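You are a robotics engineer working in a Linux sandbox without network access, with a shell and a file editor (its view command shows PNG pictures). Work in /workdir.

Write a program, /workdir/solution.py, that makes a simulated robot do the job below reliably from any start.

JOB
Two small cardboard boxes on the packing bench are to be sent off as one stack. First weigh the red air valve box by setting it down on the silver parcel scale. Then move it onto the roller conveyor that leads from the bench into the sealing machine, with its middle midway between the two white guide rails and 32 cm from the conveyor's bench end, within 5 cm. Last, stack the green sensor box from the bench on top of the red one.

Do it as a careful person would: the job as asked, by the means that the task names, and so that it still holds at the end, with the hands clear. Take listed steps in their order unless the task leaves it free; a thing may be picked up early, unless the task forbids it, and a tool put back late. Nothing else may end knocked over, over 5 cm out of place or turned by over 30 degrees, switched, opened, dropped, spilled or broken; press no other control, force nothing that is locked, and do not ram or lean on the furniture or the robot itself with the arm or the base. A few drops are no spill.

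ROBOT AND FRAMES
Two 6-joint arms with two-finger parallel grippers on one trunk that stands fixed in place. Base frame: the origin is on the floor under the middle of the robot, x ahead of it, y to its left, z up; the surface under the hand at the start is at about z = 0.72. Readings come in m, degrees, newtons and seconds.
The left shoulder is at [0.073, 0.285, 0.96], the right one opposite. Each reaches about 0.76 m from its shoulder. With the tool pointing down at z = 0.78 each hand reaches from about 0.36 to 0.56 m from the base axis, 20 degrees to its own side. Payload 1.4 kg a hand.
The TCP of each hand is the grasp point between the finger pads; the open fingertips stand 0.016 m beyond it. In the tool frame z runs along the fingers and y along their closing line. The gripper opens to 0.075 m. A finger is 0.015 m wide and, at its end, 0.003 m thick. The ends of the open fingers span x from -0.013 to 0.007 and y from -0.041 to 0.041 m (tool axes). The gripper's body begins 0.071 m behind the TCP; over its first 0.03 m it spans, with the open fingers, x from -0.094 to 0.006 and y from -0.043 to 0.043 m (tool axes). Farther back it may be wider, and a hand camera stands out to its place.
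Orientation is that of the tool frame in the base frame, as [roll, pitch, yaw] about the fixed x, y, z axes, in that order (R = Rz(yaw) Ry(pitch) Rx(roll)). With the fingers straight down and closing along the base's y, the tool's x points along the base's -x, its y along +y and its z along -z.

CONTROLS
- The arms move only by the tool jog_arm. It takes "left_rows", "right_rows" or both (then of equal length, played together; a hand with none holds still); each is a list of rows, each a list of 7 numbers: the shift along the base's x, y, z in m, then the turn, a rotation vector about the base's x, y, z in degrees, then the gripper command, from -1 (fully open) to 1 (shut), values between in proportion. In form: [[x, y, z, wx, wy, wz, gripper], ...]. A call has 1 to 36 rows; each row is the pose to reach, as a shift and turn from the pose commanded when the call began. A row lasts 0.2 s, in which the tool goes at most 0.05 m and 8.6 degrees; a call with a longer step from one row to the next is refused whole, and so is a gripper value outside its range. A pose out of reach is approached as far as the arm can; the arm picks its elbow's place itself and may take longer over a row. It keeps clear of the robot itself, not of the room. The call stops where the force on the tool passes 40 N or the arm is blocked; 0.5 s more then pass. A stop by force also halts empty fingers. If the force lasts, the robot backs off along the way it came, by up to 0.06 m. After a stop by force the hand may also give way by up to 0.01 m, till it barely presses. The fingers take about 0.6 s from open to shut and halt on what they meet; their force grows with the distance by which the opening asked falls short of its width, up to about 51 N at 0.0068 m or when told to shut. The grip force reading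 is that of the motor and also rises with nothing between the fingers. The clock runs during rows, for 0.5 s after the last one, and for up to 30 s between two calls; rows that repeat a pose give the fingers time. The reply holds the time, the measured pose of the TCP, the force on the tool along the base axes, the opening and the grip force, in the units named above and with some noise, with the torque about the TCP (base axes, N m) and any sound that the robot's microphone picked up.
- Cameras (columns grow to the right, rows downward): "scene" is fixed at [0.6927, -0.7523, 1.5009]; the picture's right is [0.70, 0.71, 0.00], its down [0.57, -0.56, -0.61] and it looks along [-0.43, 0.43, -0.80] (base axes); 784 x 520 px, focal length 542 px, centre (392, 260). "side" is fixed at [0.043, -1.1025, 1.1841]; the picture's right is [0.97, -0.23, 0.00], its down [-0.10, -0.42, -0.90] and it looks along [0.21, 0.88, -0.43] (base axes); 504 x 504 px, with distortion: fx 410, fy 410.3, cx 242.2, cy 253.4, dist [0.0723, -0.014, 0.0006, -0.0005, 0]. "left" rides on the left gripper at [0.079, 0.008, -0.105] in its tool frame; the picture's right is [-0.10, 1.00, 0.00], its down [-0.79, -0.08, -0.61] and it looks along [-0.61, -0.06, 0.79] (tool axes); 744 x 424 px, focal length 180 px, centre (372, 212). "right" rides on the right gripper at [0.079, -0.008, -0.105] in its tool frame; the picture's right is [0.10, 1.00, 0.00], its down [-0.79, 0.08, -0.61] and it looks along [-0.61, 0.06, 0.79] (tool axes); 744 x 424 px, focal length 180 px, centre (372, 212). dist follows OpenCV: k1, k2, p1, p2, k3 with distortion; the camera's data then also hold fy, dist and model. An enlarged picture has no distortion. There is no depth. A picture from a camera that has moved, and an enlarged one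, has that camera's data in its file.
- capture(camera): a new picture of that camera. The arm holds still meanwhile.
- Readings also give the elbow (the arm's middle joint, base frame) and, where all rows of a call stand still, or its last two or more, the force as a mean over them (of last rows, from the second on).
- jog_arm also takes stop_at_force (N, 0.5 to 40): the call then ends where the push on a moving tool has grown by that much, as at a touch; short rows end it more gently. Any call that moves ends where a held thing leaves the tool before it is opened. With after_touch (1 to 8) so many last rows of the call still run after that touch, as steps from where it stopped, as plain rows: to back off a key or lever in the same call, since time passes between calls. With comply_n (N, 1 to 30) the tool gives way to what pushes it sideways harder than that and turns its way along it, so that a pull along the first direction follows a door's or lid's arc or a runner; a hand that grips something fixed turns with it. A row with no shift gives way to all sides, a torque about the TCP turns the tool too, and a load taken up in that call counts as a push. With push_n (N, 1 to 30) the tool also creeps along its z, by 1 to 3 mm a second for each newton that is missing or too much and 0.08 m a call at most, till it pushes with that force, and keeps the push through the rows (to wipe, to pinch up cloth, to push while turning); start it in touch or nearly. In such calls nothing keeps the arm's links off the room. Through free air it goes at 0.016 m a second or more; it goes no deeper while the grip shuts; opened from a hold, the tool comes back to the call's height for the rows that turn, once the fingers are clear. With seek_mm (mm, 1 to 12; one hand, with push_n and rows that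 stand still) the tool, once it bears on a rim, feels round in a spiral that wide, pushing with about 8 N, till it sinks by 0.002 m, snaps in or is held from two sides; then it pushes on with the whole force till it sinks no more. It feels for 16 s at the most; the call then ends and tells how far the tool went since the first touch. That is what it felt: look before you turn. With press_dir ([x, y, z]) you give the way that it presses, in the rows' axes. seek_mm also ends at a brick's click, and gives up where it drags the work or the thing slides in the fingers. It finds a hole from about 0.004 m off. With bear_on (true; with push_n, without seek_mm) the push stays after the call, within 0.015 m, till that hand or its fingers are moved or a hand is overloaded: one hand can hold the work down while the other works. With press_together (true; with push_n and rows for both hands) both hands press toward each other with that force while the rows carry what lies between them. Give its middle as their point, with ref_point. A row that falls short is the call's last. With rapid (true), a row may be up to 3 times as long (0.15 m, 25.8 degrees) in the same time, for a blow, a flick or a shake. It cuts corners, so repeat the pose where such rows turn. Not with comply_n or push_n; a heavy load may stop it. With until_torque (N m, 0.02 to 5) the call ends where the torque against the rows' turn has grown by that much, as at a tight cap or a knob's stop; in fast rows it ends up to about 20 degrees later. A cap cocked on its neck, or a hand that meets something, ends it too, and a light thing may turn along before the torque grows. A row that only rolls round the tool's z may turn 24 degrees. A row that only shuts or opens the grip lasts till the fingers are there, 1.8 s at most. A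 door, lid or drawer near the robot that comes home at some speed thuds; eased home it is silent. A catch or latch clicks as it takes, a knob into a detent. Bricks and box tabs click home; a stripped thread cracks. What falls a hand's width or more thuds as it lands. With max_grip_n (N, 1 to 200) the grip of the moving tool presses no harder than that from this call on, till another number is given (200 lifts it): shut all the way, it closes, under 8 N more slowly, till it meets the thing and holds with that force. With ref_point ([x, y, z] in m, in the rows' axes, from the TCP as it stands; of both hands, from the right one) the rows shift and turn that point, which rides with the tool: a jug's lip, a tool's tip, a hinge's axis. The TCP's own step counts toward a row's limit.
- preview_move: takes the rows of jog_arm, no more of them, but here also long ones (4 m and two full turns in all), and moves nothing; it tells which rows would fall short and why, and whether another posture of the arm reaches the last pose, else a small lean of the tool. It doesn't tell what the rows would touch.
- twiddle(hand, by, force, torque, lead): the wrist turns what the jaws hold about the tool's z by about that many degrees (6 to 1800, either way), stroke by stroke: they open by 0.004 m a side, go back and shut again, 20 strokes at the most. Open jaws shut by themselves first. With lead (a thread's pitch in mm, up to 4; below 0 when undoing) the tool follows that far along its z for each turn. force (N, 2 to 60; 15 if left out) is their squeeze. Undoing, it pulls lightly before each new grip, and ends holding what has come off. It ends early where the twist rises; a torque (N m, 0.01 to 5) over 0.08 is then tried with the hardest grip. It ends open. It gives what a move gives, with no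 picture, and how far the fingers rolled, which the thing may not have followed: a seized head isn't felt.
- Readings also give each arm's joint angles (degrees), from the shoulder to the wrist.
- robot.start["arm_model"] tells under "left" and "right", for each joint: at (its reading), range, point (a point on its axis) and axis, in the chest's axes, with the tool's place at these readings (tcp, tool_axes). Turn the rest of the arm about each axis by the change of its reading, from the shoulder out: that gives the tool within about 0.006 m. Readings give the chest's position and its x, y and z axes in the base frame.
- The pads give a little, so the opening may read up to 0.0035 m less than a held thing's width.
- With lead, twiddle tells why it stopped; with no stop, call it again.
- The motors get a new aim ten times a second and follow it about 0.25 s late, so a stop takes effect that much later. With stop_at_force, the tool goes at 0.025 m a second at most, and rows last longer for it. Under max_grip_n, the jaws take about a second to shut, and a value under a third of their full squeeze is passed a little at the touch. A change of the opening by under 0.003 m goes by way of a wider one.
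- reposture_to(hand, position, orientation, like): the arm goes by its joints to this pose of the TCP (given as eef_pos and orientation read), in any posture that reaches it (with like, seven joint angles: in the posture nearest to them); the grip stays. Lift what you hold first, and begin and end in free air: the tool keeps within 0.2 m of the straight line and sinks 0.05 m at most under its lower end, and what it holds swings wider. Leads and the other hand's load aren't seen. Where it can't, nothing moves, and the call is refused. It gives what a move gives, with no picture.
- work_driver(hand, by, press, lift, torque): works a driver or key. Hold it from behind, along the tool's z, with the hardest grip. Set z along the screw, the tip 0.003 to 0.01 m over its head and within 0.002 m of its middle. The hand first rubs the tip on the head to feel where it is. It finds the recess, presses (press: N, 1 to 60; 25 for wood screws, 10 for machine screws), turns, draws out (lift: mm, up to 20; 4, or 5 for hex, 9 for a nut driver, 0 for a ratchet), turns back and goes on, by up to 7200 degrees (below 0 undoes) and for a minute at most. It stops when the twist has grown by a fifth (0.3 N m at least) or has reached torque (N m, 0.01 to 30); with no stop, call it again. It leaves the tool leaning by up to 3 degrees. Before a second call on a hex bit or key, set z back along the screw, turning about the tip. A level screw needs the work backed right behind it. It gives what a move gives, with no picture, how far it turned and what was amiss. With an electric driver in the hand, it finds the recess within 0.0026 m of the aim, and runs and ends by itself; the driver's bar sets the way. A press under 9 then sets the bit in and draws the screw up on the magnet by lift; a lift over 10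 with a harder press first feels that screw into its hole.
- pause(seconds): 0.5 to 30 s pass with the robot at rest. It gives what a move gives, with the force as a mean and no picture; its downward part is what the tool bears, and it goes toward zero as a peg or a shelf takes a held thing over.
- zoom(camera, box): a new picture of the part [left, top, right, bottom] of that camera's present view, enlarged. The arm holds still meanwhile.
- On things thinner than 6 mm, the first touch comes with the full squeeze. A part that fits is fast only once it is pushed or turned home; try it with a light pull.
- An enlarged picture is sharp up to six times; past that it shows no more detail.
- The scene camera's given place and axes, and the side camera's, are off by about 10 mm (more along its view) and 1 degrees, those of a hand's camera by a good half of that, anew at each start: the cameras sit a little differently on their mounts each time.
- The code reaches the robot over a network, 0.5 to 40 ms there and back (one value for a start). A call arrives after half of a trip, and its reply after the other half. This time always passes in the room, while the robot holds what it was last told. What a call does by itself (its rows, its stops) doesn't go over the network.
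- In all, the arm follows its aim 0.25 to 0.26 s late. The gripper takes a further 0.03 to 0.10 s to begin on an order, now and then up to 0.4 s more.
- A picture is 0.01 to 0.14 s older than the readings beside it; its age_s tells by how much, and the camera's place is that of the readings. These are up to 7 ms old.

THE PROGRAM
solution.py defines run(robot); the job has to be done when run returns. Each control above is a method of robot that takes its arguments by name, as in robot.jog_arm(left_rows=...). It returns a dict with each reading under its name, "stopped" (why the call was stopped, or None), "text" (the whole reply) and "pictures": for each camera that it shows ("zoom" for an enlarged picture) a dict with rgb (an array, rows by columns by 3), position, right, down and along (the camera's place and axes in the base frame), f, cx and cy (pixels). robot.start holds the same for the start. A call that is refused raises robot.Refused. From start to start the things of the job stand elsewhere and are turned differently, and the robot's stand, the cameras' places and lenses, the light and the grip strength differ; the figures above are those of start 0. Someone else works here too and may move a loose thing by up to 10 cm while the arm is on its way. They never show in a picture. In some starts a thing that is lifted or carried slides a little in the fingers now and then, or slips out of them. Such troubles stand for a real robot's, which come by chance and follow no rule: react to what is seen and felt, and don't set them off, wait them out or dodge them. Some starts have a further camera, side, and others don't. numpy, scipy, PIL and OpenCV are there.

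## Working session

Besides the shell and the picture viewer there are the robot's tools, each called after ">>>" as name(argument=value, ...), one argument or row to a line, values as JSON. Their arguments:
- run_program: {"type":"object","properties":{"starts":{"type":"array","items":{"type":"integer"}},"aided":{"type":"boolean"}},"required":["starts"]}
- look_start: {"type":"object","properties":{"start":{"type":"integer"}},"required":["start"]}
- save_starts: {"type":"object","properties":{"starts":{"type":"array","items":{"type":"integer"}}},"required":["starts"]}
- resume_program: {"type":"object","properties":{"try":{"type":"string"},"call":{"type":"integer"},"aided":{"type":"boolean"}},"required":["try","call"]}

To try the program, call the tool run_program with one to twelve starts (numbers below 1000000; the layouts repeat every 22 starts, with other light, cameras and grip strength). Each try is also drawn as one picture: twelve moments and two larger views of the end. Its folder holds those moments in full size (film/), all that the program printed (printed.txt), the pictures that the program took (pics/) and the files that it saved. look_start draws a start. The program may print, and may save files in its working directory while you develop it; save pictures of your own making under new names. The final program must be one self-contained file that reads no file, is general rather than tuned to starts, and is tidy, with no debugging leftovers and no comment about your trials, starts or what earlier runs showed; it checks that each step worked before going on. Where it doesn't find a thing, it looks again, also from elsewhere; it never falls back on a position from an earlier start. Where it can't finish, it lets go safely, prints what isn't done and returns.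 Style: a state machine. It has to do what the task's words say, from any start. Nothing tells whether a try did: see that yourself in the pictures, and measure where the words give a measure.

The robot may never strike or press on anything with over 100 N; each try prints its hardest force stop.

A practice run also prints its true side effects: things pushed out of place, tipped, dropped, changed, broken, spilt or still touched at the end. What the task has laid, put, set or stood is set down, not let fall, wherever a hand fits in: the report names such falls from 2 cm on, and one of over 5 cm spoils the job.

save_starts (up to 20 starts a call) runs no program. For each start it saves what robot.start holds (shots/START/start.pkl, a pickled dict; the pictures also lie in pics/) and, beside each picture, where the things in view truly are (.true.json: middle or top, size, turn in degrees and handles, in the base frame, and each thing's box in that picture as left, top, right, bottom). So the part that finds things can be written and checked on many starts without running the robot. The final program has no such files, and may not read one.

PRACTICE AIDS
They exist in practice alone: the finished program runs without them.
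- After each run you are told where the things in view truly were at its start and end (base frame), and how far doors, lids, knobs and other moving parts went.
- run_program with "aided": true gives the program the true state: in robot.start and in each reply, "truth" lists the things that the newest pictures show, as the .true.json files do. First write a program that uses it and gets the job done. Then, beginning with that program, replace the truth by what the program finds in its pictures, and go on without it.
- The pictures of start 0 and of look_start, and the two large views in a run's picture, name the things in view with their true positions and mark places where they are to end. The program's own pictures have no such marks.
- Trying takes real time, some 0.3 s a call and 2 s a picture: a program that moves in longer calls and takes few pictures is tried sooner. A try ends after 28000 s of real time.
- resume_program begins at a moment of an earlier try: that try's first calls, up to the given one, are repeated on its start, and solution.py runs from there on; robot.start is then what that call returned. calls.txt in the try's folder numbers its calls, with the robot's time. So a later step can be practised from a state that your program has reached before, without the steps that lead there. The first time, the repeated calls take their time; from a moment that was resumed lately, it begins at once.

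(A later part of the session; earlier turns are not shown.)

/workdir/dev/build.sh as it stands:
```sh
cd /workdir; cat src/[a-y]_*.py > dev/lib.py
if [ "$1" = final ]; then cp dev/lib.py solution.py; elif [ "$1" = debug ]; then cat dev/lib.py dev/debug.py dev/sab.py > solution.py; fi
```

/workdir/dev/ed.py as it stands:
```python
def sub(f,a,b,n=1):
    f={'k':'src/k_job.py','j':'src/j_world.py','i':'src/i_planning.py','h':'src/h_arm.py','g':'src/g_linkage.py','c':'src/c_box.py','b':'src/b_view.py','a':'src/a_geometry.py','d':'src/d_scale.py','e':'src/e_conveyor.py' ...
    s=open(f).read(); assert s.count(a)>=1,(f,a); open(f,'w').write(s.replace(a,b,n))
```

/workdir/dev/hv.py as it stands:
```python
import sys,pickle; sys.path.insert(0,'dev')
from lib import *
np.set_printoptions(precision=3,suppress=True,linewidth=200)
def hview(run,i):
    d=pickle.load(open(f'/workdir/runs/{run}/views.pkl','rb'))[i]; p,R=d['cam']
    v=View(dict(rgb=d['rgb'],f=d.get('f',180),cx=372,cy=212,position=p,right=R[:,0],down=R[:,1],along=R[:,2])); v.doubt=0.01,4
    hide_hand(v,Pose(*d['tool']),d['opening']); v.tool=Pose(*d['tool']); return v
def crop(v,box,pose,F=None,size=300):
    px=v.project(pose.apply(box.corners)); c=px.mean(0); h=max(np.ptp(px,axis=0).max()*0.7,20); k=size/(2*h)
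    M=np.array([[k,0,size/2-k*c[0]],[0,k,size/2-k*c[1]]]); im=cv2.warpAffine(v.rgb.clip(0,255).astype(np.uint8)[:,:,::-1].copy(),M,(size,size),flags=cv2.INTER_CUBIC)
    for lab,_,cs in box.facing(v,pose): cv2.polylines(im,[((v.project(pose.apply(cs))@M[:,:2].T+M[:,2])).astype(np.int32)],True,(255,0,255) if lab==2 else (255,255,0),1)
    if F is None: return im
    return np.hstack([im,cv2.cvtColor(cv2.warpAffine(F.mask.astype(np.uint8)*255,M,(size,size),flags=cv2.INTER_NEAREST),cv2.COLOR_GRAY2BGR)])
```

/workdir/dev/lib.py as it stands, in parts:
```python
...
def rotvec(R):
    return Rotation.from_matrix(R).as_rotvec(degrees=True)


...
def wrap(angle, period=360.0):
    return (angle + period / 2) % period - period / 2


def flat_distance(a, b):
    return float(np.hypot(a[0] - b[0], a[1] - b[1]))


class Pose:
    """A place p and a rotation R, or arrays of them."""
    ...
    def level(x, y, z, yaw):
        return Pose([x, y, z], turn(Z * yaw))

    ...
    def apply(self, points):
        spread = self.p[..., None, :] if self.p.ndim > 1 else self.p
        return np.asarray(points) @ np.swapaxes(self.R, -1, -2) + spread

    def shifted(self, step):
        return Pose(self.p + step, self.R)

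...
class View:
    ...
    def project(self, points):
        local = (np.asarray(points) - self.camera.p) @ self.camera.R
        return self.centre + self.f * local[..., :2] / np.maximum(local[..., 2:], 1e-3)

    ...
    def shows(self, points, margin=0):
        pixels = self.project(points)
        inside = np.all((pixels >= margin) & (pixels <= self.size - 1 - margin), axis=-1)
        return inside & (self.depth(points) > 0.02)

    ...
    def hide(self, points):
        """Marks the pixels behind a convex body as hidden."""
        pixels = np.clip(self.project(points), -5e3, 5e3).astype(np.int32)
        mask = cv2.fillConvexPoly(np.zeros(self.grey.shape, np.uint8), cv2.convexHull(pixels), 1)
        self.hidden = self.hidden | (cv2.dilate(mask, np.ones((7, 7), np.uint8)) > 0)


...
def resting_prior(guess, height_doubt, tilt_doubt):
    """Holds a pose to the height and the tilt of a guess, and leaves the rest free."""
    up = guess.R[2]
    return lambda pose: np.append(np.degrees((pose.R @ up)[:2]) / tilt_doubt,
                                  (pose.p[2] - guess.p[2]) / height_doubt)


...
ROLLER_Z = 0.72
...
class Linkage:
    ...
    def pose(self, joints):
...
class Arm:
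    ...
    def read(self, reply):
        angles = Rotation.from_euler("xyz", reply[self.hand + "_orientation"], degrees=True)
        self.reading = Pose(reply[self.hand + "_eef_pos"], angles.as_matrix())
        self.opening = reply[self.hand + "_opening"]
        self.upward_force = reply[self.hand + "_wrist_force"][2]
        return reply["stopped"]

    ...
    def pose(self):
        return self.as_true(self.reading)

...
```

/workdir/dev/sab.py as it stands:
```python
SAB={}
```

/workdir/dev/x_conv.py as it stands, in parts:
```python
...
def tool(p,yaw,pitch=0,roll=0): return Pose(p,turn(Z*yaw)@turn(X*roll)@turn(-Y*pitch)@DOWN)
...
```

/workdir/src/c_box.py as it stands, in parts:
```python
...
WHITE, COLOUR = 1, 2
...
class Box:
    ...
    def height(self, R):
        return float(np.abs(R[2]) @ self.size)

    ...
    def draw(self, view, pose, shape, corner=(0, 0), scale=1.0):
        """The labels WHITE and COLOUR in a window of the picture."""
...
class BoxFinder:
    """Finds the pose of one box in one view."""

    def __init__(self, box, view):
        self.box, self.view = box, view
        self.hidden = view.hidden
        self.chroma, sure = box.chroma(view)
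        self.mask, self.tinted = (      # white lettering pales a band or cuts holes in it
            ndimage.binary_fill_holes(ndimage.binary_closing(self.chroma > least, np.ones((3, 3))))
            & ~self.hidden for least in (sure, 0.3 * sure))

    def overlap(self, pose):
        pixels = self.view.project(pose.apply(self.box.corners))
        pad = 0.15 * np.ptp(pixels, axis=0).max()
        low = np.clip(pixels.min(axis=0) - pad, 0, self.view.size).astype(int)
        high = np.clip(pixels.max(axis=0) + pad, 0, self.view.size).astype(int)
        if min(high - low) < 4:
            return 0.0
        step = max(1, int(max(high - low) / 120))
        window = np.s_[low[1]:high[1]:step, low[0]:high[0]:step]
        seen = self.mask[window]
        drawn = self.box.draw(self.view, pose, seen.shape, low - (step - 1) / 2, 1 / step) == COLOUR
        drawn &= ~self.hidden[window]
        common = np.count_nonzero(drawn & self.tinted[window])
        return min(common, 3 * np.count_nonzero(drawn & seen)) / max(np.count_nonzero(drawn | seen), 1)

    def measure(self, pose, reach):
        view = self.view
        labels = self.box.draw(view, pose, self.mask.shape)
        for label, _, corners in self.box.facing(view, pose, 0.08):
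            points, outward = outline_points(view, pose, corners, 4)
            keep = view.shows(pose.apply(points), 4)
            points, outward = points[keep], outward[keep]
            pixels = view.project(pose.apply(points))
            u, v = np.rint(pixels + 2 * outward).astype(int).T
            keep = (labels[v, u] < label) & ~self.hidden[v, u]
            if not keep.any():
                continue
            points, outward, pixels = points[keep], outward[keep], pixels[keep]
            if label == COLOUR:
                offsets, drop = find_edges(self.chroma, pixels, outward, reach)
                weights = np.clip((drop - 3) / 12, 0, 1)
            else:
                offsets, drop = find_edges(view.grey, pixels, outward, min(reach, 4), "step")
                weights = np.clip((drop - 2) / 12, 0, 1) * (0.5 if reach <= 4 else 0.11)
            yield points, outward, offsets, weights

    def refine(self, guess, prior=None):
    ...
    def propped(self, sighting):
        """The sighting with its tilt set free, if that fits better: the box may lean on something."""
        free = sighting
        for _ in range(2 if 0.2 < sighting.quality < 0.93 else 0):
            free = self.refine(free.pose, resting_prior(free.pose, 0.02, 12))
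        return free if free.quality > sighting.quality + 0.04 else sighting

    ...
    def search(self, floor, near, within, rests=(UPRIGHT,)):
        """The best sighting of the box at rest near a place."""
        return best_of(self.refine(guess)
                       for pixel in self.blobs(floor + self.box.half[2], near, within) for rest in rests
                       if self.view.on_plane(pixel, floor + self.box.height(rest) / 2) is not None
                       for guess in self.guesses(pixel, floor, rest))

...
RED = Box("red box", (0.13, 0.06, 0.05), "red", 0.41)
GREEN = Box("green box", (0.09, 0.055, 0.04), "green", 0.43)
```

```bash
cd /workdir && sh dev/build.sh >/dev/null; cat > dev/t_1091.py <<'E'
from hv import *
ims=[]
for i in (8,9,10,14):
    v=hview('028_start1091',i); F=BoxFinder(RED,v); P=Pose.level(0.68,0.0525,0.765,-30)
    s=F.refine(P); print(i,s.quality,F.overlap(s.pose),s.pose.p,s.pose.yaw,F.overlap(P))
    ims.append(np.hstack([crop(v,RED,P,F,330),crop(v,RED,s.pose,None,330)]))
cv2.imwrite('dev/views.png',np.vstack(ims))
E
PYTHONPATH=dev python dev/t_1091.py
```

```text
Traceback (most recent call last):
  File "/workdir/dev/t_1091.py", line 1, in <module>
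    from hv import *
  File "/workdir/dev/hv.py", line 2, in <module>
    from lib import *
  File "/workdir/dev/lib.py", line 11, in <module>
    import cv2
ModuleNotFoundError: No module named 'cv2'
```

View /workdir/dev/views.png

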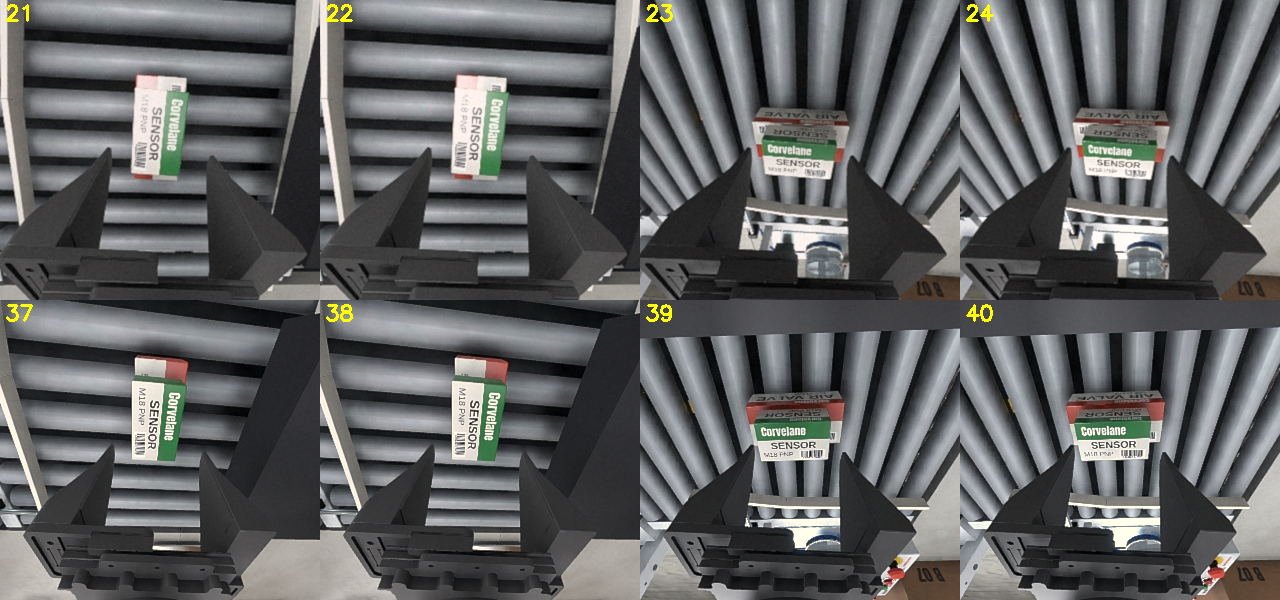

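```bash
cd /workdir && python dev/t_1091.py
```

```text
8 0.7607791246621887 0.8219131614654003 [0.68  0.052 0.764] -29.788781729627864 0.8050067355186349
9 0.7425010342587393 0.8380704743118443 [0.679 0.049 0.767] -30.245865881756934 0.7813620071684588
10 0.5761242951454153 0.9239729261766094 [0.68  0.067 0.767] -13.645461057760723 0.8390121913097843
14 0.5307147537678311 0.9497000856898029 [0.68  0.072 0.766] -9.648790873059175 0.887611082070047
```

View /workdir/dev/views.png

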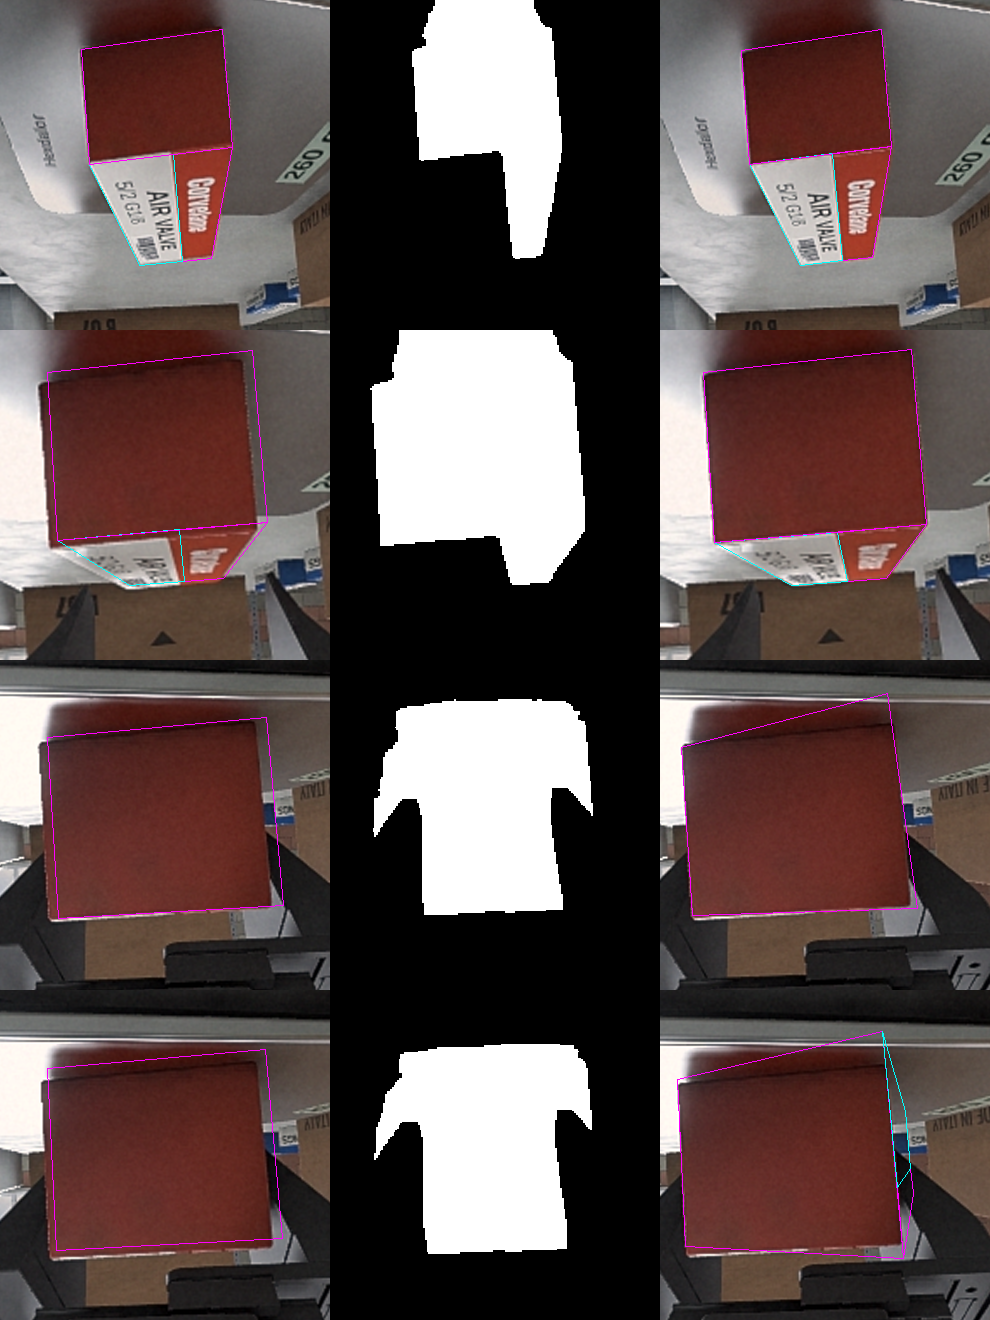

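```bash
cd /workdir && tail -32 runs/028_start1079/debug.txt | cut -c1-200; cat > dev/t_1079.py <<'E'
from hv import *
import re
for run,idx in (('028_start1079',(22,23)),('028_start1085',(38,39))):
    L=open(f'runs/{run}/debug.txt').read()
    def last(pat):
        m=re.findall(pat+r' \[\s*([-\d.]+)\s+([-\d.]+)\s+([-\d.]+)\s*\] y(-?\d+)',L); return m
    g=last('sight True green')[-1]; r=last(r'confirm True [\d.]+ red b')[-1]
    G=Pose.level(*[float(x)/1000 for x in g[:3]],float(g[3])); R=Pose.level(*[float(x)/1000 for x in r[:3]],float(r[3]))
    for i in idx:
        v=hview(run,i); sg=BoxFinder(GREEN,v).refine(G); print(run,i,'green',sg.quality,sg.pose.p,G.p)
        for name,GG in (('kept',G),('fresh',sg.pose)):
            v=hview(run,i); v.hide(GG.apply(GREEN.corners)); F=BoxFinder(RED,v); s=F.refine(R); t=F.search(ROLLER_Z,R.p,0.16)
            print('   ',name,'red',round(s.quality,2),round(F.overlap(s.pose),2),round(F.overlap(R),2),(s.pose.p-R.p)*1000,'search',round(t.quality,2),t.pose and (t.pose.p-R.p)*1000)
E
python dev/t_1079.py
```

```text
   find red box right 0.19
    #88 jog r 15 p [ 283.1 -299.2  993.7] F [4.2 0.4 2.1] o 74.7 0.0  
   find red box scene 0.35
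   find red box side 0.25
    #93 look 25 r fq0.95
   find red box right 0.0
    #94 jog r 3 p [ 359.8 -297.3  967.4] F [2.8 0.1 3.3] o 74.7 0.1  
    #95 look 26 r fq0.95
   find red box right 0.0
    #96 jog r 7 p [ 272.4 -515.8  961. ] F [ 1.  -0.3  0.5] o 74.7 0.0  
    #97 look 27 r fq0.95
   find red box right 0.0
    #99 jog r 4 p [ 138.4 -588.8  958.9] F [ 1.9 -4.7  2.1] o 74.7 0.1  
    #100 look 28 r fq0.95
   find red box right 0.08
    #101 jog r 15 p [ 303.5 -124.9  963.4] F [-4.5 -3.5 -1.7] o 74.7 0.2  
    #102 look 29 r fq0.95
   find red box right 0.0
    #103 jog r 6 p [ 284.2 -300.3  993.5] F [ 4.  -0.2  2.7] o 74.7 0.1  
    #104 jog l 5 p [359.1 299.2 965.1] F [0.9 1.2 2.5] o 75.0 0.0  
    #105 look 30 l fq1.00
   find red box left 0.0
    #106 jog l 6 p [289.  105.5 958.3] F [0.8 0.6 3.4] o 75.0 0.0  
    #107 look 31 l fq1.00
   find red box left 0.0
    #108 jog l 10 p [306.8 473.8 958.9] F [ 0.7 -0.2 -0.1] o 75.0 0.1  
    #109 look 32 l fq1.00
   find red box left 0.0
search -> give_up none green [  35.8 -589.8  790. ] y-2 l0 scale [ 424.4 -556.6  740. ] y0 l0 conve [  20.8 -596.1  720. ] y-1 l0 
    #110 jog l 3 p [306.4 474.2 958.8] F [-2.8 -2.6  0.1] o 75.0 0.1  
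    #111 jog l 3 p [250.2 411.4 988.6] F [4.  2.5 1.4] o 75.0 0.0  
give_up -> None 
028_start1079 22 green 0.9839128178515828 [ 0.033 -0.591  0.79 ] [ 0.036 -0.59   0.79 ]
    kept red 0.0 0.0 0.0 [4.708 8.086 1.786] search 0.0 None
    fresh red 0.17 0.17 0.0 [4.709 8.081 1.789] search 0.0 None
028_start1079 23 green 0.672450213423073 [ 0.031 -0.598  0.781] [ 0.036 -0.59   0.79 ]
    kept red 0.82 0.82 0.17 [ 4.722  7.057 -3.344] search 0.82 [ 4.688  7.072 -3.284]
    fresh red 0.85 0.85 0.24 [ 4.762  7.086 -3.199] search 0.85 [ 4.765  7.088 -3.195]
028_start1085 38 green 0.9448282146050331 [ 0.026 -0.542  0.79 ] [ 0.021 -0.549  0.79 ]
    kept red 0.19 0.6 0.54 [-0.813  6.808  5.065] search 0.34 [-16.808 -14.715  -1.575]
    fresh red 0.0 0.84 0.59 [0.355 9.802 2.984] search 0.4 [ 2.329 28.773  4.3  ]
028_start1085 39 green 0.7895673603504929 [ 0.024 -0.543  0.788] [ 0.021 -0.549  0.79 ]
    kept red 0.86 0.97 0.64 [-1.165  8.306  0.328] search 0.86 [-1.165  8.306  0.328]
    fresh red 0.83 0.97 0.44 [-1.147  8.298  0.317] search 0.83 [-1.148  8.299  0.32 ]
```

```bash
cd /workdir && cat > dev/t_1091.py <<'E'
from hv import *
import re
run='028_start1091'
def steady(guess,doubt):
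    rest=resting_prior(guess,*doubt)
    return lambda pose: np.append(rest(pose),rotvec(pose.R@guess.R.T)[2]/0.3)
for i in range(9,45):
    v=hview(run,i); F=BoxFinder(RED,v); P=Pose.level(0.6795,0.0495,0.765,-30)
    if v.tool.p[2]>0.78 or v.tool.p[0]<0.6: continue
    s=F.refine(P); t=F.refine(P,steady(P,v.doubt))
    print(i,'free %.2f %.2f'%(s.quality,F.overlap(s.pose)),s.pose.p*1000,round(s.pose.yaw),'| held %.2f %.2f'%(t.quality,F.overlap(t.pose)),t.pose.p*1000,round(t.pose.yaw),round(t.pose.lean,1),'| last %.2f'%F.overlap(P))
E
python dev/t_1091.py; for d in runs/02[1278]_start*; do awk -v d=$d '/sight (True|False) (red|green)/{ if (match($0,/q \[ *[0-9.]+ +[0-9.]+ *\]/)) { s=substr($0,RSTART+3,RLENGTH-4); split(s,a," "); if (a[1]<70) print d, $0 } }' $d/debug.txt; done | grep -v 1091 | sed 's/  */ /g' | cut -c6-130
```

```text
10 free 0.58 0.92 [680.257  66.808 766.722] -14 | held 0.59 0.86 [679.008  49.478 765.   ] -30 0.8 | last 0.86
14 free 0.53 0.95 [679.76   72.087 766.012] -10 | held 0.48 0.89 [668.645  52.29  765.21 ] -30 1.5 | last 0.89
18 free 0.57 0.92 [679.927  66.832 766.389] -14 | held 0.62 0.85 [679.08   49.547 767.197] -30 1.7 | last 0.86
22 free 0.56 0.93 [680.091  67.248 766.776] -14 | held 0.56 0.85 [679.245  49.613 767.06 ] -30 1.2 | last 0.86
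26 free 0.51 0.88 [675.204  43.31  761.943] -38 | held 0.50 0.88 [680.333  49.183 761.808] -30 4.5 | last 0.90
30 free 0.58 0.88 [673.25   42.807 761.236] -41 | held 0.58 0.87 [680.267  50.082 761.548] -30 4.9 | last 0.87
34 free 0.56 0.93 [680.233  68.616 767.534] -13 | held 0.63 0.86 [679.789  49.727 767.047] -30 1.2 | last 0.86
38 free 0.55 0.94 [680.255  67.017 767.225] -15 | held 0.49 0.89 [672.737  59.825 764.494] -30 1.8 | last 0.87
42 free 0.51 0.89 [680.876  51.775 761.542] -28 | held 0.46 0.87 [667.033  52.493 765.484] -30 4.0 | last 0.89
021_start1011 sight True red b [ 502.1 -205.6 747. ] y71 l0 q [ 0.1 96.7] tilt [-0.8 5. 0. ] sag 0.6
021_start1011 sight True green [ 683. -199.4 742.4] y-26 l5 q [ 3.7 71.2] tilt [-0.9 5.6 0. ] sag 10.4
021_start1012 sight True green [ 652.2 -375.6 727.4] y80 l11 q [64.9 67.6] tilt [0.9 2.6 0. ] sag 9.3
021_start1012 sight True green [ 617.5 -359.4 742. ] y-101 l0 q [52.5 69.9] tilt [2.3 1.6 0. ] sag 4.8
021_start1012 sight True green [ 616.1 -356.6 742. ] y-100 l0 q [67.2 68.7] tilt [2.7 3.3 0. ] sag 2.0
021_start1012 sight True green [ 681.5 -347.2 742. ] y-101 l0 q [ 1.7 88.3] tilt [2. 2.5 0. ] sag 3.7
021_start1012 sight True green [ 557.7 -282.5 742. ] y-105 l0 q [ 7.8 98.7] tilt [0. 3. 0.] sag 2.0
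021_start1018 sight True green [587.6 -87.5 742. ] y72 l0 q [11.4 75. ] tilt [-3.2 5.1 0. ] sag 1.1
022_start1036 sight True green [ 725.5 -238.2 716.3] y57 l0 q [ 9.5 93.5] tilt [ 0.1 -3.8 0. ] sag 4.2
022_start1036 sight True green [ 657.9 -180.3 738.7] y55 l0 q [50.7 98.5] tilt [ 1.5 -3.5 0. ] sag -11.8
022_start1036 sight True green [ 629.5 -160.6 738.6] y54 l0 q [38.4 98.1] tilt [ 1.5 -3.6 0. ] sag -11.8
022_start1037 sight True red b [605.3 58.6 765. ] y16 l0 q [62.1 62.1] tilt [2.7 0.8 0. ] sag 7.8
022_start1037 sight True green [555.6 397.2 742. ] y-144 l0 q [ 0. 99.7] tilt [-4.2 1.4 0. ] sag -5.7
022_start1038 sight True green [ 557.3 -274.6 737.2] y169 l6 q [ 4.3 99.8] tilt [3.4 0.6 0. ] sag 7.1
022_start1038 sight True green [ 497.1 -325.2 742. ] y171 l0 q [ 0. 83.5] tilt [1.9 3.8 0. ] sag 5.0
022_start1038 sight True green [ 495.8 -328.6 742. ] y172 l0 q [68.6 69.2] tilt [0.4 4.4 0. ] sag 6.6
022_start1042 sight True green [ 593.5 -290.7 742. ] y19 l0 q [ 0.4 78.8] tilt [8.5 7.3 0. ] sag -10.0
022_start1043 sight True green [ 684. -155.7 742. ] y-100 l0 q [61.5 62.3] tilt [1.4 1.6 0. ] sag 4.6
022_start1043 sight True green [ 659.2 -160.3 742. ] y-101 l0 q [66.7 69.8] tilt [ 0.6 -0.2 0. ] sag 3.1
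022_start1043 sight True green [ 624.5 -166.5 742. ] y-102 l0 q [66. 66.7] tilt [ 0.6 -0.3 0. ] sag 2.6
022_start1043 sight True green [ 591.4 -172.3 742. ] y-102 l0 q [68. 69.1] tilt [ 0.4 -0.8 0. ] sag 1.4
022_start1043 sight True green [ 558.4 -178. 742. ] y-101 l0 q [69.1 69.1] tilt [ 0.3 -1. 0. ] sag 0.9
022_start1045 sight True green [ 541.3 -258.8 742. ] y36 l0 q [ 2.9 70.7] tilt [-1. 5.1 0. ] sag -1.2
022_start1046 sight True red b [ 507.4 -319.3 747. ] y113 l0 q [ 9.4 100. ] tilt [-0.5 1.4 0. ] sag -1.6
022_start1046 sight True green [ 683. -160.5 742. ] y-71 l0 q [69.4 69.4] tilt [-2.1 4.2 0. ] sag 13.4
022_start1046 sight True green [ 551.7 -200.2 742. ] y-73 l0 q [ 6.6 93. ] tilt [-2.3 3. 0. ] sag 2.0
022_start1047 sight True red b [694.8 82.3 765. ] y-20 l0 q [60.6 60.6] tilt [4.6 1.5 0. ] sag 7.3
022_start1047 sight True red b [401.2 255.1 747. ] y39 l0 q [ 5.6 98.4] tilt [0.7 2.5 0. ] sag 11.0
022_start1047 sight True green [467.5 177.8 755.3] y-155 l5 q [20. 93.9] tilt [2.8 0. 0. ] sag -2.9
022_start1048 sight True green [ 583.6 -191.9 742. ] y96 l0 q [58.6 85.9] tilt [ 1.4 -1.6 0. ] sag -2.6
022_start1048 sight True green [ 569.2 -199.2 742. ] y-86 l0 q [ 7.3 95.5] tilt [ 1.3 -1.6 0. ] sag -2.3
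022_start1048 sight True green [ 568.5 -195.8 742. ] y-86 l0 q [69.6 69.6] tilt [ 2. -3.2 0. ] sag -3.7
022_start1048 sight True green [ 80.2 -576.8 790. ] y-0 l0 q [66.9 66.9] tilt [1.9 4.8 0. ] sag 5.1
022_start1049 sight True red b [ 483.4 -280.8 747. ] y-51 l0 q [ 6.2 98.6] tilt [-1. 1. 0.] sag 0.1
027_start1050 sight True red b [626.7 -13.1 765. ] y-16 l0 q [66.3 66.3] tilt [-2.2 4. 0. ] sag 7.0
027_start1050 sight True red b [627.1 -13.1 765. ] y-17 l0 q [45.4 46.3] tilt [-1.9 4.1 0. ] sag 11.0
027_start1050 sight True red b [ 400. -311.9 714.5] y49 l13 q [48.2 64. ] tilt [-2.4 3.7 0. ] sag 8.6
027_start1050 sight True red b [ 361.9 -315.8 745. ] y44 l0 q [ 1.9 79.7] tilt [-1.7 1. 0. ] sag 6.4
027_start1050 sight True red b [ 387.7 -320.3 708.4] y47 l12 q [45.2 60.9] tilt [-2.9 3.8 0. ] sag 8.5
027_start1050 sight True red b [ 360.8 -318.7 733.2] y43 l5 q [10.1 93.1] tilt [-1.8 3.5 0. ] sag 6.9
027_start1054 sight True red b [252. 239.8 747. ] y-171 l0 q [ 1.5 93.3] tilt [ 3.5 -0.6 0. ] sag -3.6
027_start1054 sight True red b [561.2 282.1 765. ] y-74 l0 q [67.6 67.6] tilt [1.1 1.6 0. ] sag 4.0
027_start1054 sight True red b [562.6 282.3 765. ] y-72 l0 q [47.7 49.5] tilt [0.3 1.5 0. ] sag 4.0
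027_start1054 sight True red b [564.3 282.7 765. ] y-77 l0 q [68.3 69.5] tilt [1.3 1.7 0. ] sag 4.4
027_start1054 sight True red b [564.7 282.7 765. ] y-76 l0 q [49.4 50.2] tilt [0.1 1.7 0. ] sag 4.1
027_start1054 sight True red b [582.5 221.9 765. ] y-79 l0 q [52.1 53.5] tilt [-0.1 1.6 0. ] sag 3.3
027_start1054 sight True green [297.3 385.9 742. ] y-2 l0 q [ 7.2 94.7] tilt [5.1 0.8 0. ] sag -0.6
027_start1054 sight True green [306.8 362.3 742. ] y-43 l0 q [69.4 69.5] tilt [0.8 2. 0. ] sag 4.6
027_start1054 sight True red b [ 538. -135.2 745. ] y-71 l0 q [53.8 53.9] tilt [0.8 1.6 0. ] sag 7.2
027_start1056 sight True green [ 616.5 -359.9 742. ] y-100 l0 q [ 2.7 97.8] tilt [0.8 3.3 0. ] sag 3.7
027_start1056 sight True green [ 617.8 -360.8 742. ] y-100 l0 q [61.5 61.5] tilt [1.8 0.9 0. ] sag 3.7
027_start1058 sight True red b [ 605. -168.2 747. ] y112 l0 q [ 0. 98.3] tilt [ 0.9 -5.6 0. ] sag -0.8
027_start1058 sight True green [ 732.4 -238. 742. ] y57 l0 q [27.5 92.8] tilt [-0.2 -2.2 0. ] sag -9.7
027_start1058 sight True green [ 673.1 -218.6 742. ] y56 l0 q [41.9 84.6] tilt [ 1.5 -2.9 0. ] sag -13.4
027_start1058 sight True green [ 640. -210.7 742. ] y54 l0 q [42.2 72.9] tilt [ 3.6 -4.4 0. ] sag -13.2
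027_start1058 sight True green [ 607.3 -201.5 741. ] y55 l0 q [48.1 76.8] tilt [ 2.2 -3.5 0. ] sag -13.2
027_start1059 sight True red b [616. 67.8 765. ] y16 l0 q [66.3 70.2] tilt [3.2 1.4 0. ] sag 9.5
027_start1059 sight True green [584.4 301.9 742. ] y-147 l0 q [ 0.3 60.1] tilt [-3.6 2.3 0. ] sag -0.6
027_start1059 sight True green [603.2 275.9 742. ] y-147 l0 q [ 8.8 60.1] tilt [-4.7 2.8 0. ] sag 0.3
027_start1061 sight True red b [571.5 315.1 765. ] y-106 l0 q [56.1 56.1] tilt [-0.1 -1.5 0. ] sag 0.3
027_start1065 sight True green [ 695.7 -151.2 735.1] y-100 l13 q [63.8 70.8] tilt [1. 0.2 0. ] sag -2.3
027_start1068 sight True green [ 702.1 -162.4 752.1] y-71 l5 q [ 2.2 95.7] tilt [-4.7 -2.4 0. ] sag -0.0
027_start1068 sight True green [ 689.1 -163.1 750.6] y-71 l6 q [17.4 78.9] tilt [-4.7 -2.4 0. ] sag -0.0
027_start1068 sight True green [ 687.2 -161.8 753.2] y-71 l6 q [64.5 64.5] tilt [-4.7 -2.4 0. ] sag -0.0
027_start1070 sight True green [ 641.7 -185.9 742. ] y-85 l0 q [67.6 68. ] tilt [2.2 0.3 0. ] sag -0.7
027_start1071 sight True green [ 85.5 -506.8 780.8] y-179 l7 q [64.7 65.3] tilt [-2.3 4.6 0. ] sag 3.0
027_start1071 sight True green [ 86.4 -543.4 778.9] y0 l7 q [46.2 89.5] tilt [1.1 3.5 0. ] sag 13.5
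027_start1071 sight True green [ 79.3 -538. 790. ] y0 l0 q [63.9 91.8] tilt [-2. 5.8 0. ] sag 0.6
028_start1079 sight True green [ 583.9 -367.3 742. ] y110 l0 q [ 5.4 91.6] tilt [-2.3 5.6 0. ] sag 4.3
028_start1079 sight False red b [ 28.5 -596.7 745. ] y178 l0 q [16.7 16.7] tilt [3.3 6.5 0. ] sag 3.0
028_start1082 sight True red b [ 424.4 -236.2 747. ] y99 l0 q [25.7 96. ] tilt [ 2.2 -1.9 0. ] sag 0.5
028_start1082 sight True green [ 547.2 -278.7 742. ] y169 l0 q [32.8 99.7] tilt [0.9 5.3 0. ] sag -3.0
028_start1085 sight False red b [ 27.2 -544.4 745. ] y-0 l0 q [ 0. 49.] tilt [-1.5 3.5 0. ] sag 3.4
028_start1086 sight True red b [ 492.4 -346.3 747. ] y24 l0 q [20.5 99.9] tilt [0.4 5. 0. ] sag 1.4
028_start1088 sight True red b [ 569.5 -260.7 747. ] y-62 l0 q [ 0. 97.9] tilt [ 2.2 -1. 0. ] sag -3.8
028_start1088 sight True red b [ 549.8 -292.2 747. ] y-62 l0 q [24.6 99.9] tilt [2.1 1.8 0. ] sag 2.7
028_start1088 sight True green [ 664.5 -248.3 742. ] y-167 l0 q [ 6.5 99.4] tilt [1.2 1.6 0. ] sag -4.0
028_start1094 sight True red b [622.7 1.1 765. ] y-15 l0 q [55.2 55.2] tilt [-1.7 3.9 0. ] sag 10.4
028_start1094 sight True red b [616.9 -0.9 765. ] y-12 l0 q [60.2 60.2] tilt [-1.7 3.8 0. ] sag 9.2
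028_start1094 sight True red b [ 372.9 -327.1 745. ] y44 l0 q [66.9 80.2] tilt [-1.6 0.2 0. ] sag 7.1
028_start1096 sight True red b [ 461.3 -432. 765. ] y-15 l0 q [68.9 80.6] tilt [ 1. -0.6 0. ] sag 1.8
028_start1098 sight True red b [402.5 255.2 747. ] y-85 l0 q [34.5 99.3] tilt [1.2 2.5 0. ] sag -0.1
028_start1098 sight True green [317. 269.9 742. ] y-91 l0 q [ 8. 99.4] tilt [-0.1 4.2 0. ] sag 9.0
028_start1099 sight True green [ 679. -190.4 742. ] y-27 l0 q [ 3.4 85.1] tilt [3.7 6. 0. ] sag 12.6
```

```bash
cd /workdir && grep -n "resting_prior" src/*.py && cp -r src src_v4 && cat > dev/t_mirror.py <<'E'
from hv import *
import re,glob,os,inspect
from multiprocessing import Pool
def cases():
    for d in sorted(glob.glob('runs/02[1278]_start*')):
        run=os.path.basename(d); last=None; i=None; tilt=None
        for line in open(d+'/debug.txt'):
            m=re.search(r'#\d+ look (\d+)',line)
            if m: i=int(m[1])
            m=re.search(r'sight (True|False) red b \[\s*([-\d.]+)\s+([-\d.]+)\s+([-\d.]+)\s*\] y(-?\d+)',line)
            if m:
                P=[float(x) for x in m.groups()[1:]]
                if last is not None and last[2]==765 and (run!='028_start1091' or abs(last[3]+30)<2): yield run,i,last
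                last=P
def work(c):
    run,i,last=c; v=hview(run,i); P=Pose.level(*np.array(last[:3])/1000,last[3])
    F=BoxFinder(RED,v,True) if len(inspect.signature(BoxFinder).parameters)>2 else BoxFinder(RED,v)
    s=F.propped(F.refine(P))
    return run,i,s.quality,flat_distance(s.pose.p,P.p)*1000,wrap(s.pose.yaw-P.yaw),s.pose.lean,(s.pose.p[2]-P.p[2])*1000,(v.tool.p[2]-0.765)*1000
if __name__=='__main__':
    R=Pool(8).map(work,list(cases())); pickle.dump(R,open('dev/mirror_%s.pkl'%sys.argv[1],'wb'))
    A=np.array([r[2:] for r in R]); print(len(R),'q pct',np.percentile(A[:,0],[0,5,25,50]),'shift',np.percentile(A[:,1],[50,90,97,100]),'yaw',np.percentile(abs(A[:,2]),[50,90,97,100]),'lean',np.percentile(A[:,3],[50,90,97,100]))
    for r in R:
        if r[2]<0.7 or r[3]>10 or abs(r[4])>4: print(r[0],r[1],np.round(r[2:],2))
E
python dev/t_mirror.py old
```

```text
src/b_view.py:167:def resting_prior(guess, height_doubt, tilt_doubt):
src/c_box.py:109:        prior = prior or resting_prior(guess, *self.view.doubt)
src/c_box.py:121:            free = self.refine(free.pose, resting_prior(free.pose, 0.02, 12))
src/d_scale.py:56:    return Sighting(*fit_edges(view, guess, measure, reaches, resting_prior(guess, *view.doubt)))
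src/e_conveyor.py:99:    level = resting_prior(guess, *view.doubt)
208 q pct [0.    0.    0.568 0.841] shift [ 1.514  8.956 38.289 87.247] yaw [ 0.219  3.233 21.353 46.611] lean [0.338 1.564 2.995 9.032]
021_start1000 13 [ 0.   18.77 19.88  0.04  0.22 70.55]
021_start1008 13 [ 0.    0.    0.    0.    0.   64.11]
021_start1011 17 [ 0.    0.    0.    0.    0.   71.91]
021_start1012 13 [ 0.    0.    0.    0.    0.   66.04]
021_start1013 13 [ 0.    0.    0.    0.    0.   61.44]
021_start1018 18 [ 0.    0.    0.    0.    0.   63.73]
022_start1036 14 [  0.    43.3  -23.72   1.34  -1.88  71.69]
022_start1037 10 [0.61 4.26 3.48 0.43 0.71 0.2 ]
022_start1037 13 [ 0.   70.84 21.62  0.24  1.04 68.87]
022_start1038 14 [ 0.   0.   0.   0.   0.  68.5]
022_start1039 13 [ 0.    0.    0.    0.    0.   61.99]
022_start1041 13 [ 0.    0.    0.    0.    0.   65.46]
022_start1042 13 [ 0.    0.    0.    0.    0.   62.65]
022_start1043 15 [ 0.    0.    0.    0.    0.   68.46]
022_start1045 14 [ 0.    0.    0.    0.    0.   63.66]
022_start1046 16 [ 0.    0.    0.    0.    0.   57.24]
022_start1047 11 [ 0.61 10.78 11.13  0.13  0.85  0.39]
022_start1047 14 [ 0.   30.66  6.96  0.47 -0.3  70.45]
022_start1048 13 [ 0.    0.    0.    0.    0.   68.75]
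022_start1049 22 [ 0.    0.    0.    0.    0.   70.22]
027_start1050 9 [ 0.67  1.2  -0.39  0.24  0.75 45.36]
027_start1050 10 [ 0.47  0.29 -1.62  0.49  4.22 -7.04]
027_start1050 13 [  0.    87.25 -46.61   1.42  11.48  67.92]
027_start1051 14 [ 0.    0.    0.    0.    0.   60.46]
027_start1053 14 [  0.14  11.66  -9.91   1.95  -2.72 102.45]
027_start1053 19 [ 0.    0.    0.    0.    0.   82.14]
027_start1054 12 [ 0.67  2.37 -0.82  0.31  1.22 45.94]
027_start1054 13 [ 0.49  1.28  1.84  0.83 -0.02 -0.6 ]
027_start1054 16 [  0.84   2.94  -4.03   1.26   3.49 106.36]
027_start1054 17 [ 0.68  2.04 -0.62  0.28  2.5  48.19]
027_start1054 18 [ 0.49  0.4   1.06  1.07 -0.22  0.62]
027_start1054 21 [  0.91  62.25  -2.74   1.05   2.68 107.53]
027_start1054 23 [ 0.52  2.11 -0.11  1.33 -1.23 -1.76]
027_start1054 26 [ 0.23 42.57  1.11  3.84 -4.57 94.12]
027_start1056 14 [ 0.    0.    0.    0.    0.   64.15]
027_start1058 30 [  0.     8.29 -30.38   1.69  -3.92  65.13]
027_start1059 14 [  0.    76.91 -25.38   0.24  -2.33  74.69]
027_start1061 10 [ 0.57  1.9  -2.14  0.38  0.53  0.14]
027_start1061 13 [ 0.    0.    0.    0.    0.   75.21]
027_start1065 13 [ 0.    0.    0.    0.    0.   65.94]
027_start1070 13 [ 0.    0.    0.    0.    0.   56.32]
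027_start1071 13 [ 0.    0.    0.    0.    0.   69.75]
028_start1079 13 [ 0.    0.    0.    0.    0.   77.88]
028_start1082 22 [ 0.   0.   0.   0.   0.  71.3]
028_start1084 14 [ 0.    0.    0.    0.    0.   76.07]
028_start1085 30 [  0.     0.     0.     0.     0.   110.08]
028_start1086 22 [ 0.    0.    0.    0.    0.   64.43]
028_start1088 22 [  0.84  11.05  -2.83   0.29   6.   107.33]
028_start1088 27 [ 0.    0.    0.    0.    0.   99.18]
028_start1089 13 [ 0.    0.    0.    0.    0.   73.84]
028_start1091 10 [ 0.58 17.55 16.15  3.62  1.73 -2.57]
028_start1091 14 [ 0.53 21.92 20.36  0.43  1.01 -5.29]
028_start1091 18 [ 0.57 17.56 16.    2.36  1.39  1.33]
028_start1091 22 [ 0.56 17.25 16.34  2.59  1.79 -0.01]
028_start1091 26 [  0.58  39.55 -37.03   9.03  -1.6   -6.49]
028_start1091 30 [  0.58   8.87 -10.83   1.38  -3.77  -5.57]
028_start1091 34 [ 0.56 19.23 17.07  3.36  2.53 -0.32]
028_start1091 38 [ 0.55 14.65 15.02  2.77  2.23 -3.09]
028_start1091 42 [ 0.51  2.53  2.11  2.   -3.46 -6.43]
028_start1094 11 [ 0.53  0.97  0.89  0.61  1.78 -9.63]
028_start1094 16 [ 0.6   5.17  2.81  0.34  1.66 -2.21]
028_start1094 19 [  0.    33.55 -34.62   0.73   4.23  66.18]
028_start1096 9 [  0.67   0.94   0.03   0.35   0.45 107.9 ]
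028_start1096 14 [  0.     0.     0.     0.     0.   108.43]
028_start1098 24 [ 0.    0.    0.    0.    0.   81.28]
028_start1099 21 [ 0.    0.    0.    0.    0.   72.37]
```

```bash
cd /workdir && sed -i 's/if last is not None and last\[2\]==765 and/if last is not None and last[2]==765 and P[2]>760 and/' dev/t_mirror.py && python dev/t_mirror.py old | head -1 && cat > /tmp/e.py <<'E'
import sys; sys.path.insert(0,'dev')
from ed import sub
sub('c','''    """Finds the pose of one box in one view."""

    def __init__(self, box, view):
        self.box, self.view = box, view
''','''    """Finds the pose of one box in one view; on a mirror, its foot merges with its image."""

    def __init__(self, box, view, on_mirror=False):
        self.box, self.view, self.on_mirror = box, view, on_mirror
''')
sub('c','''        drawn = self.box.draw(self.view, pose, seen.shape, low - (step - 1) / 2, 1 / step) == COLOUR
        drawn &= ~self.hidden[window]
''','''        frame = seen.shape, low - (step - 1) / 2, 1 / step
        labels = self.box.draw(self.view, pose, *frame)
        if self.on_mirror:
            image = self.box.draw(self.view, pose.shifted(-self.box.height(pose.R) * Z), *frame)
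            seen = seen & ((labels > 0) | (image == 0))
        drawn = (labels == COLOUR) & ~self.hidden[window]
''')
sub('c','''            keep = view.shows(pose.apply(points), 4)
            points, outward = points[keep], outward[keep]
''','''            keep = view.shows(pose.apply(points), 4)
            if self.on_mirror and label == COLOUR:
                keep &= points[:, 2] > 0.001 - self.box.half[2]
            points, outward = points[keep], outward[keep]
''')
sub('c','''        prior = prior or resting_prior(guess, *self.view.doubt)
        extent''','''        prior = prior or resting_prior(guess, *self.view.doubt, self.turn_doubt)
        extent''')
sub('c','''resting_prior(free.pose, 0.02, 12))''','''resting_prior(free.pose, 0.02, 12, self.turn_doubt))''')
sub('c','''        self.hidden = view.hidden
''','''        self.hidden, self.turn_doubt = view.hidden, 2 if on_mirror else np.inf
''')
sub('b','''def resting_prior(guess, height_doubt, tilt_doubt):
    """Holds a pose to the height and the tilt of a guess, and leaves the rest free."""
    up = guess.R[2]
    return lambda pose: np.append(np.degrees((pose.R @ up)[:2]) / tilt_doubt,
                                  (pose.p[2] - guess.p[2]) / height_doubt)
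''','''def resting_prior(guess, height_doubt, tilt_doubt, turn_doubt=np.inf):
    """Holds a pose to the height, the tilt and the turn of a guess, and leaves the rest free."""
    def residuals(pose):
        change = np.degrees(pose.R @ guess.R.T)
        return np.array([*change[:2, 2] / tilt_doubt, change[1, 0] / turn_doubt,
                         (pose.p[2] - guess.p[2]) / height_doubt])

    return residuals
''')
E
python /tmp/e.py && sh dev/build.sh && python dev/t_mirror.py new
```

```text
168 q pct [0.139 0.554 0.76  0.907] shift [ 1.869  7.201 17.549 62.246] yaw [ 0.274  2.762 15.99  37.029] lean [0.441 1.609 3.042 9.032]
168 q pct [0.108 0.821 0.944 0.979] shift [ 1.504  3.794  7.94  62.228] yaw [0.221 0.587 1.692 3.946] lean [ 0.481  1.327  2.26  17.528]
027_start1050 10 [ 0.63  1.56 -0.    0.81 -0.   -7.04]
027_start1053 14 [  0.11   7.94  -2.14   2.1   -1.27 102.45]
027_start1054 21 [  1.    62.23  -2.69   1.12   2.66 107.53]
028_start1082 16 [  0.97  10.14   0.35   0.8    1.45 105.98]
028_start1088 22 [  0.84  11.03  -2.77   0.44   5.83 107.33]
028_start1091 26 [ 0.44  1.24 -0.    1.32  0.   -6.49]
028_start1091 30 [ 0.45  1.51  0.    1.09 -0.   -5.57]
```

```bash
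cd /workdir && cat > dev/t_m2.py <<'E'
from t_mirror import *
ims=[]
for run,i,last in cases():
    if (run[-4:],i) not in (('1050',10),('1091',26),('1091',30),('1054',13)): continue
    v=hview(run,i); P=Pose.level(*np.array(last[:3])/1000,last[3]); F=BoxFinder(RED,v,True); s=F.refine(P); print(run,i,s.quality,F.overlap(s.pose))
    im=v.rgb.clip(0,255).astype(np.uint8)[:,:,::-1].copy(); im[v.hidden]=im[v.hidden]//2+np.array([60,0,0],np.uint8)
    for pts,out,off,w in F.measure(s.pose,3):
        for p,o,d,ww in zip(v.project(s.pose.apply(pts)),out,off,w): cv2.circle(im,tuple(map(int,p+o*d)),1,(0,255,0) if ww>0.1 and abs(d)<1.5 else (0,255,255) if ww>0.1 else (255,0,255),-1)
    ims.append(cv2.resize(im[0:330,190:550],None,fx=1.6,fy=1.6))
cv2.imwrite('dev/views.png',np.vstack([np.hstack(ims[:2]),np.hstack(ims[2:])]))
E
python dev/t_m2.py
```

```text
027_start1050 10 0.6282182261505639 0.981590978360256
027_start1054 13 0.9986307338022032 0.9986307338022032
028_start1091 26 0.4415822388993121 0.9462476547842401
028_start1091 30 0.453641623806025 0.946730345334313
```

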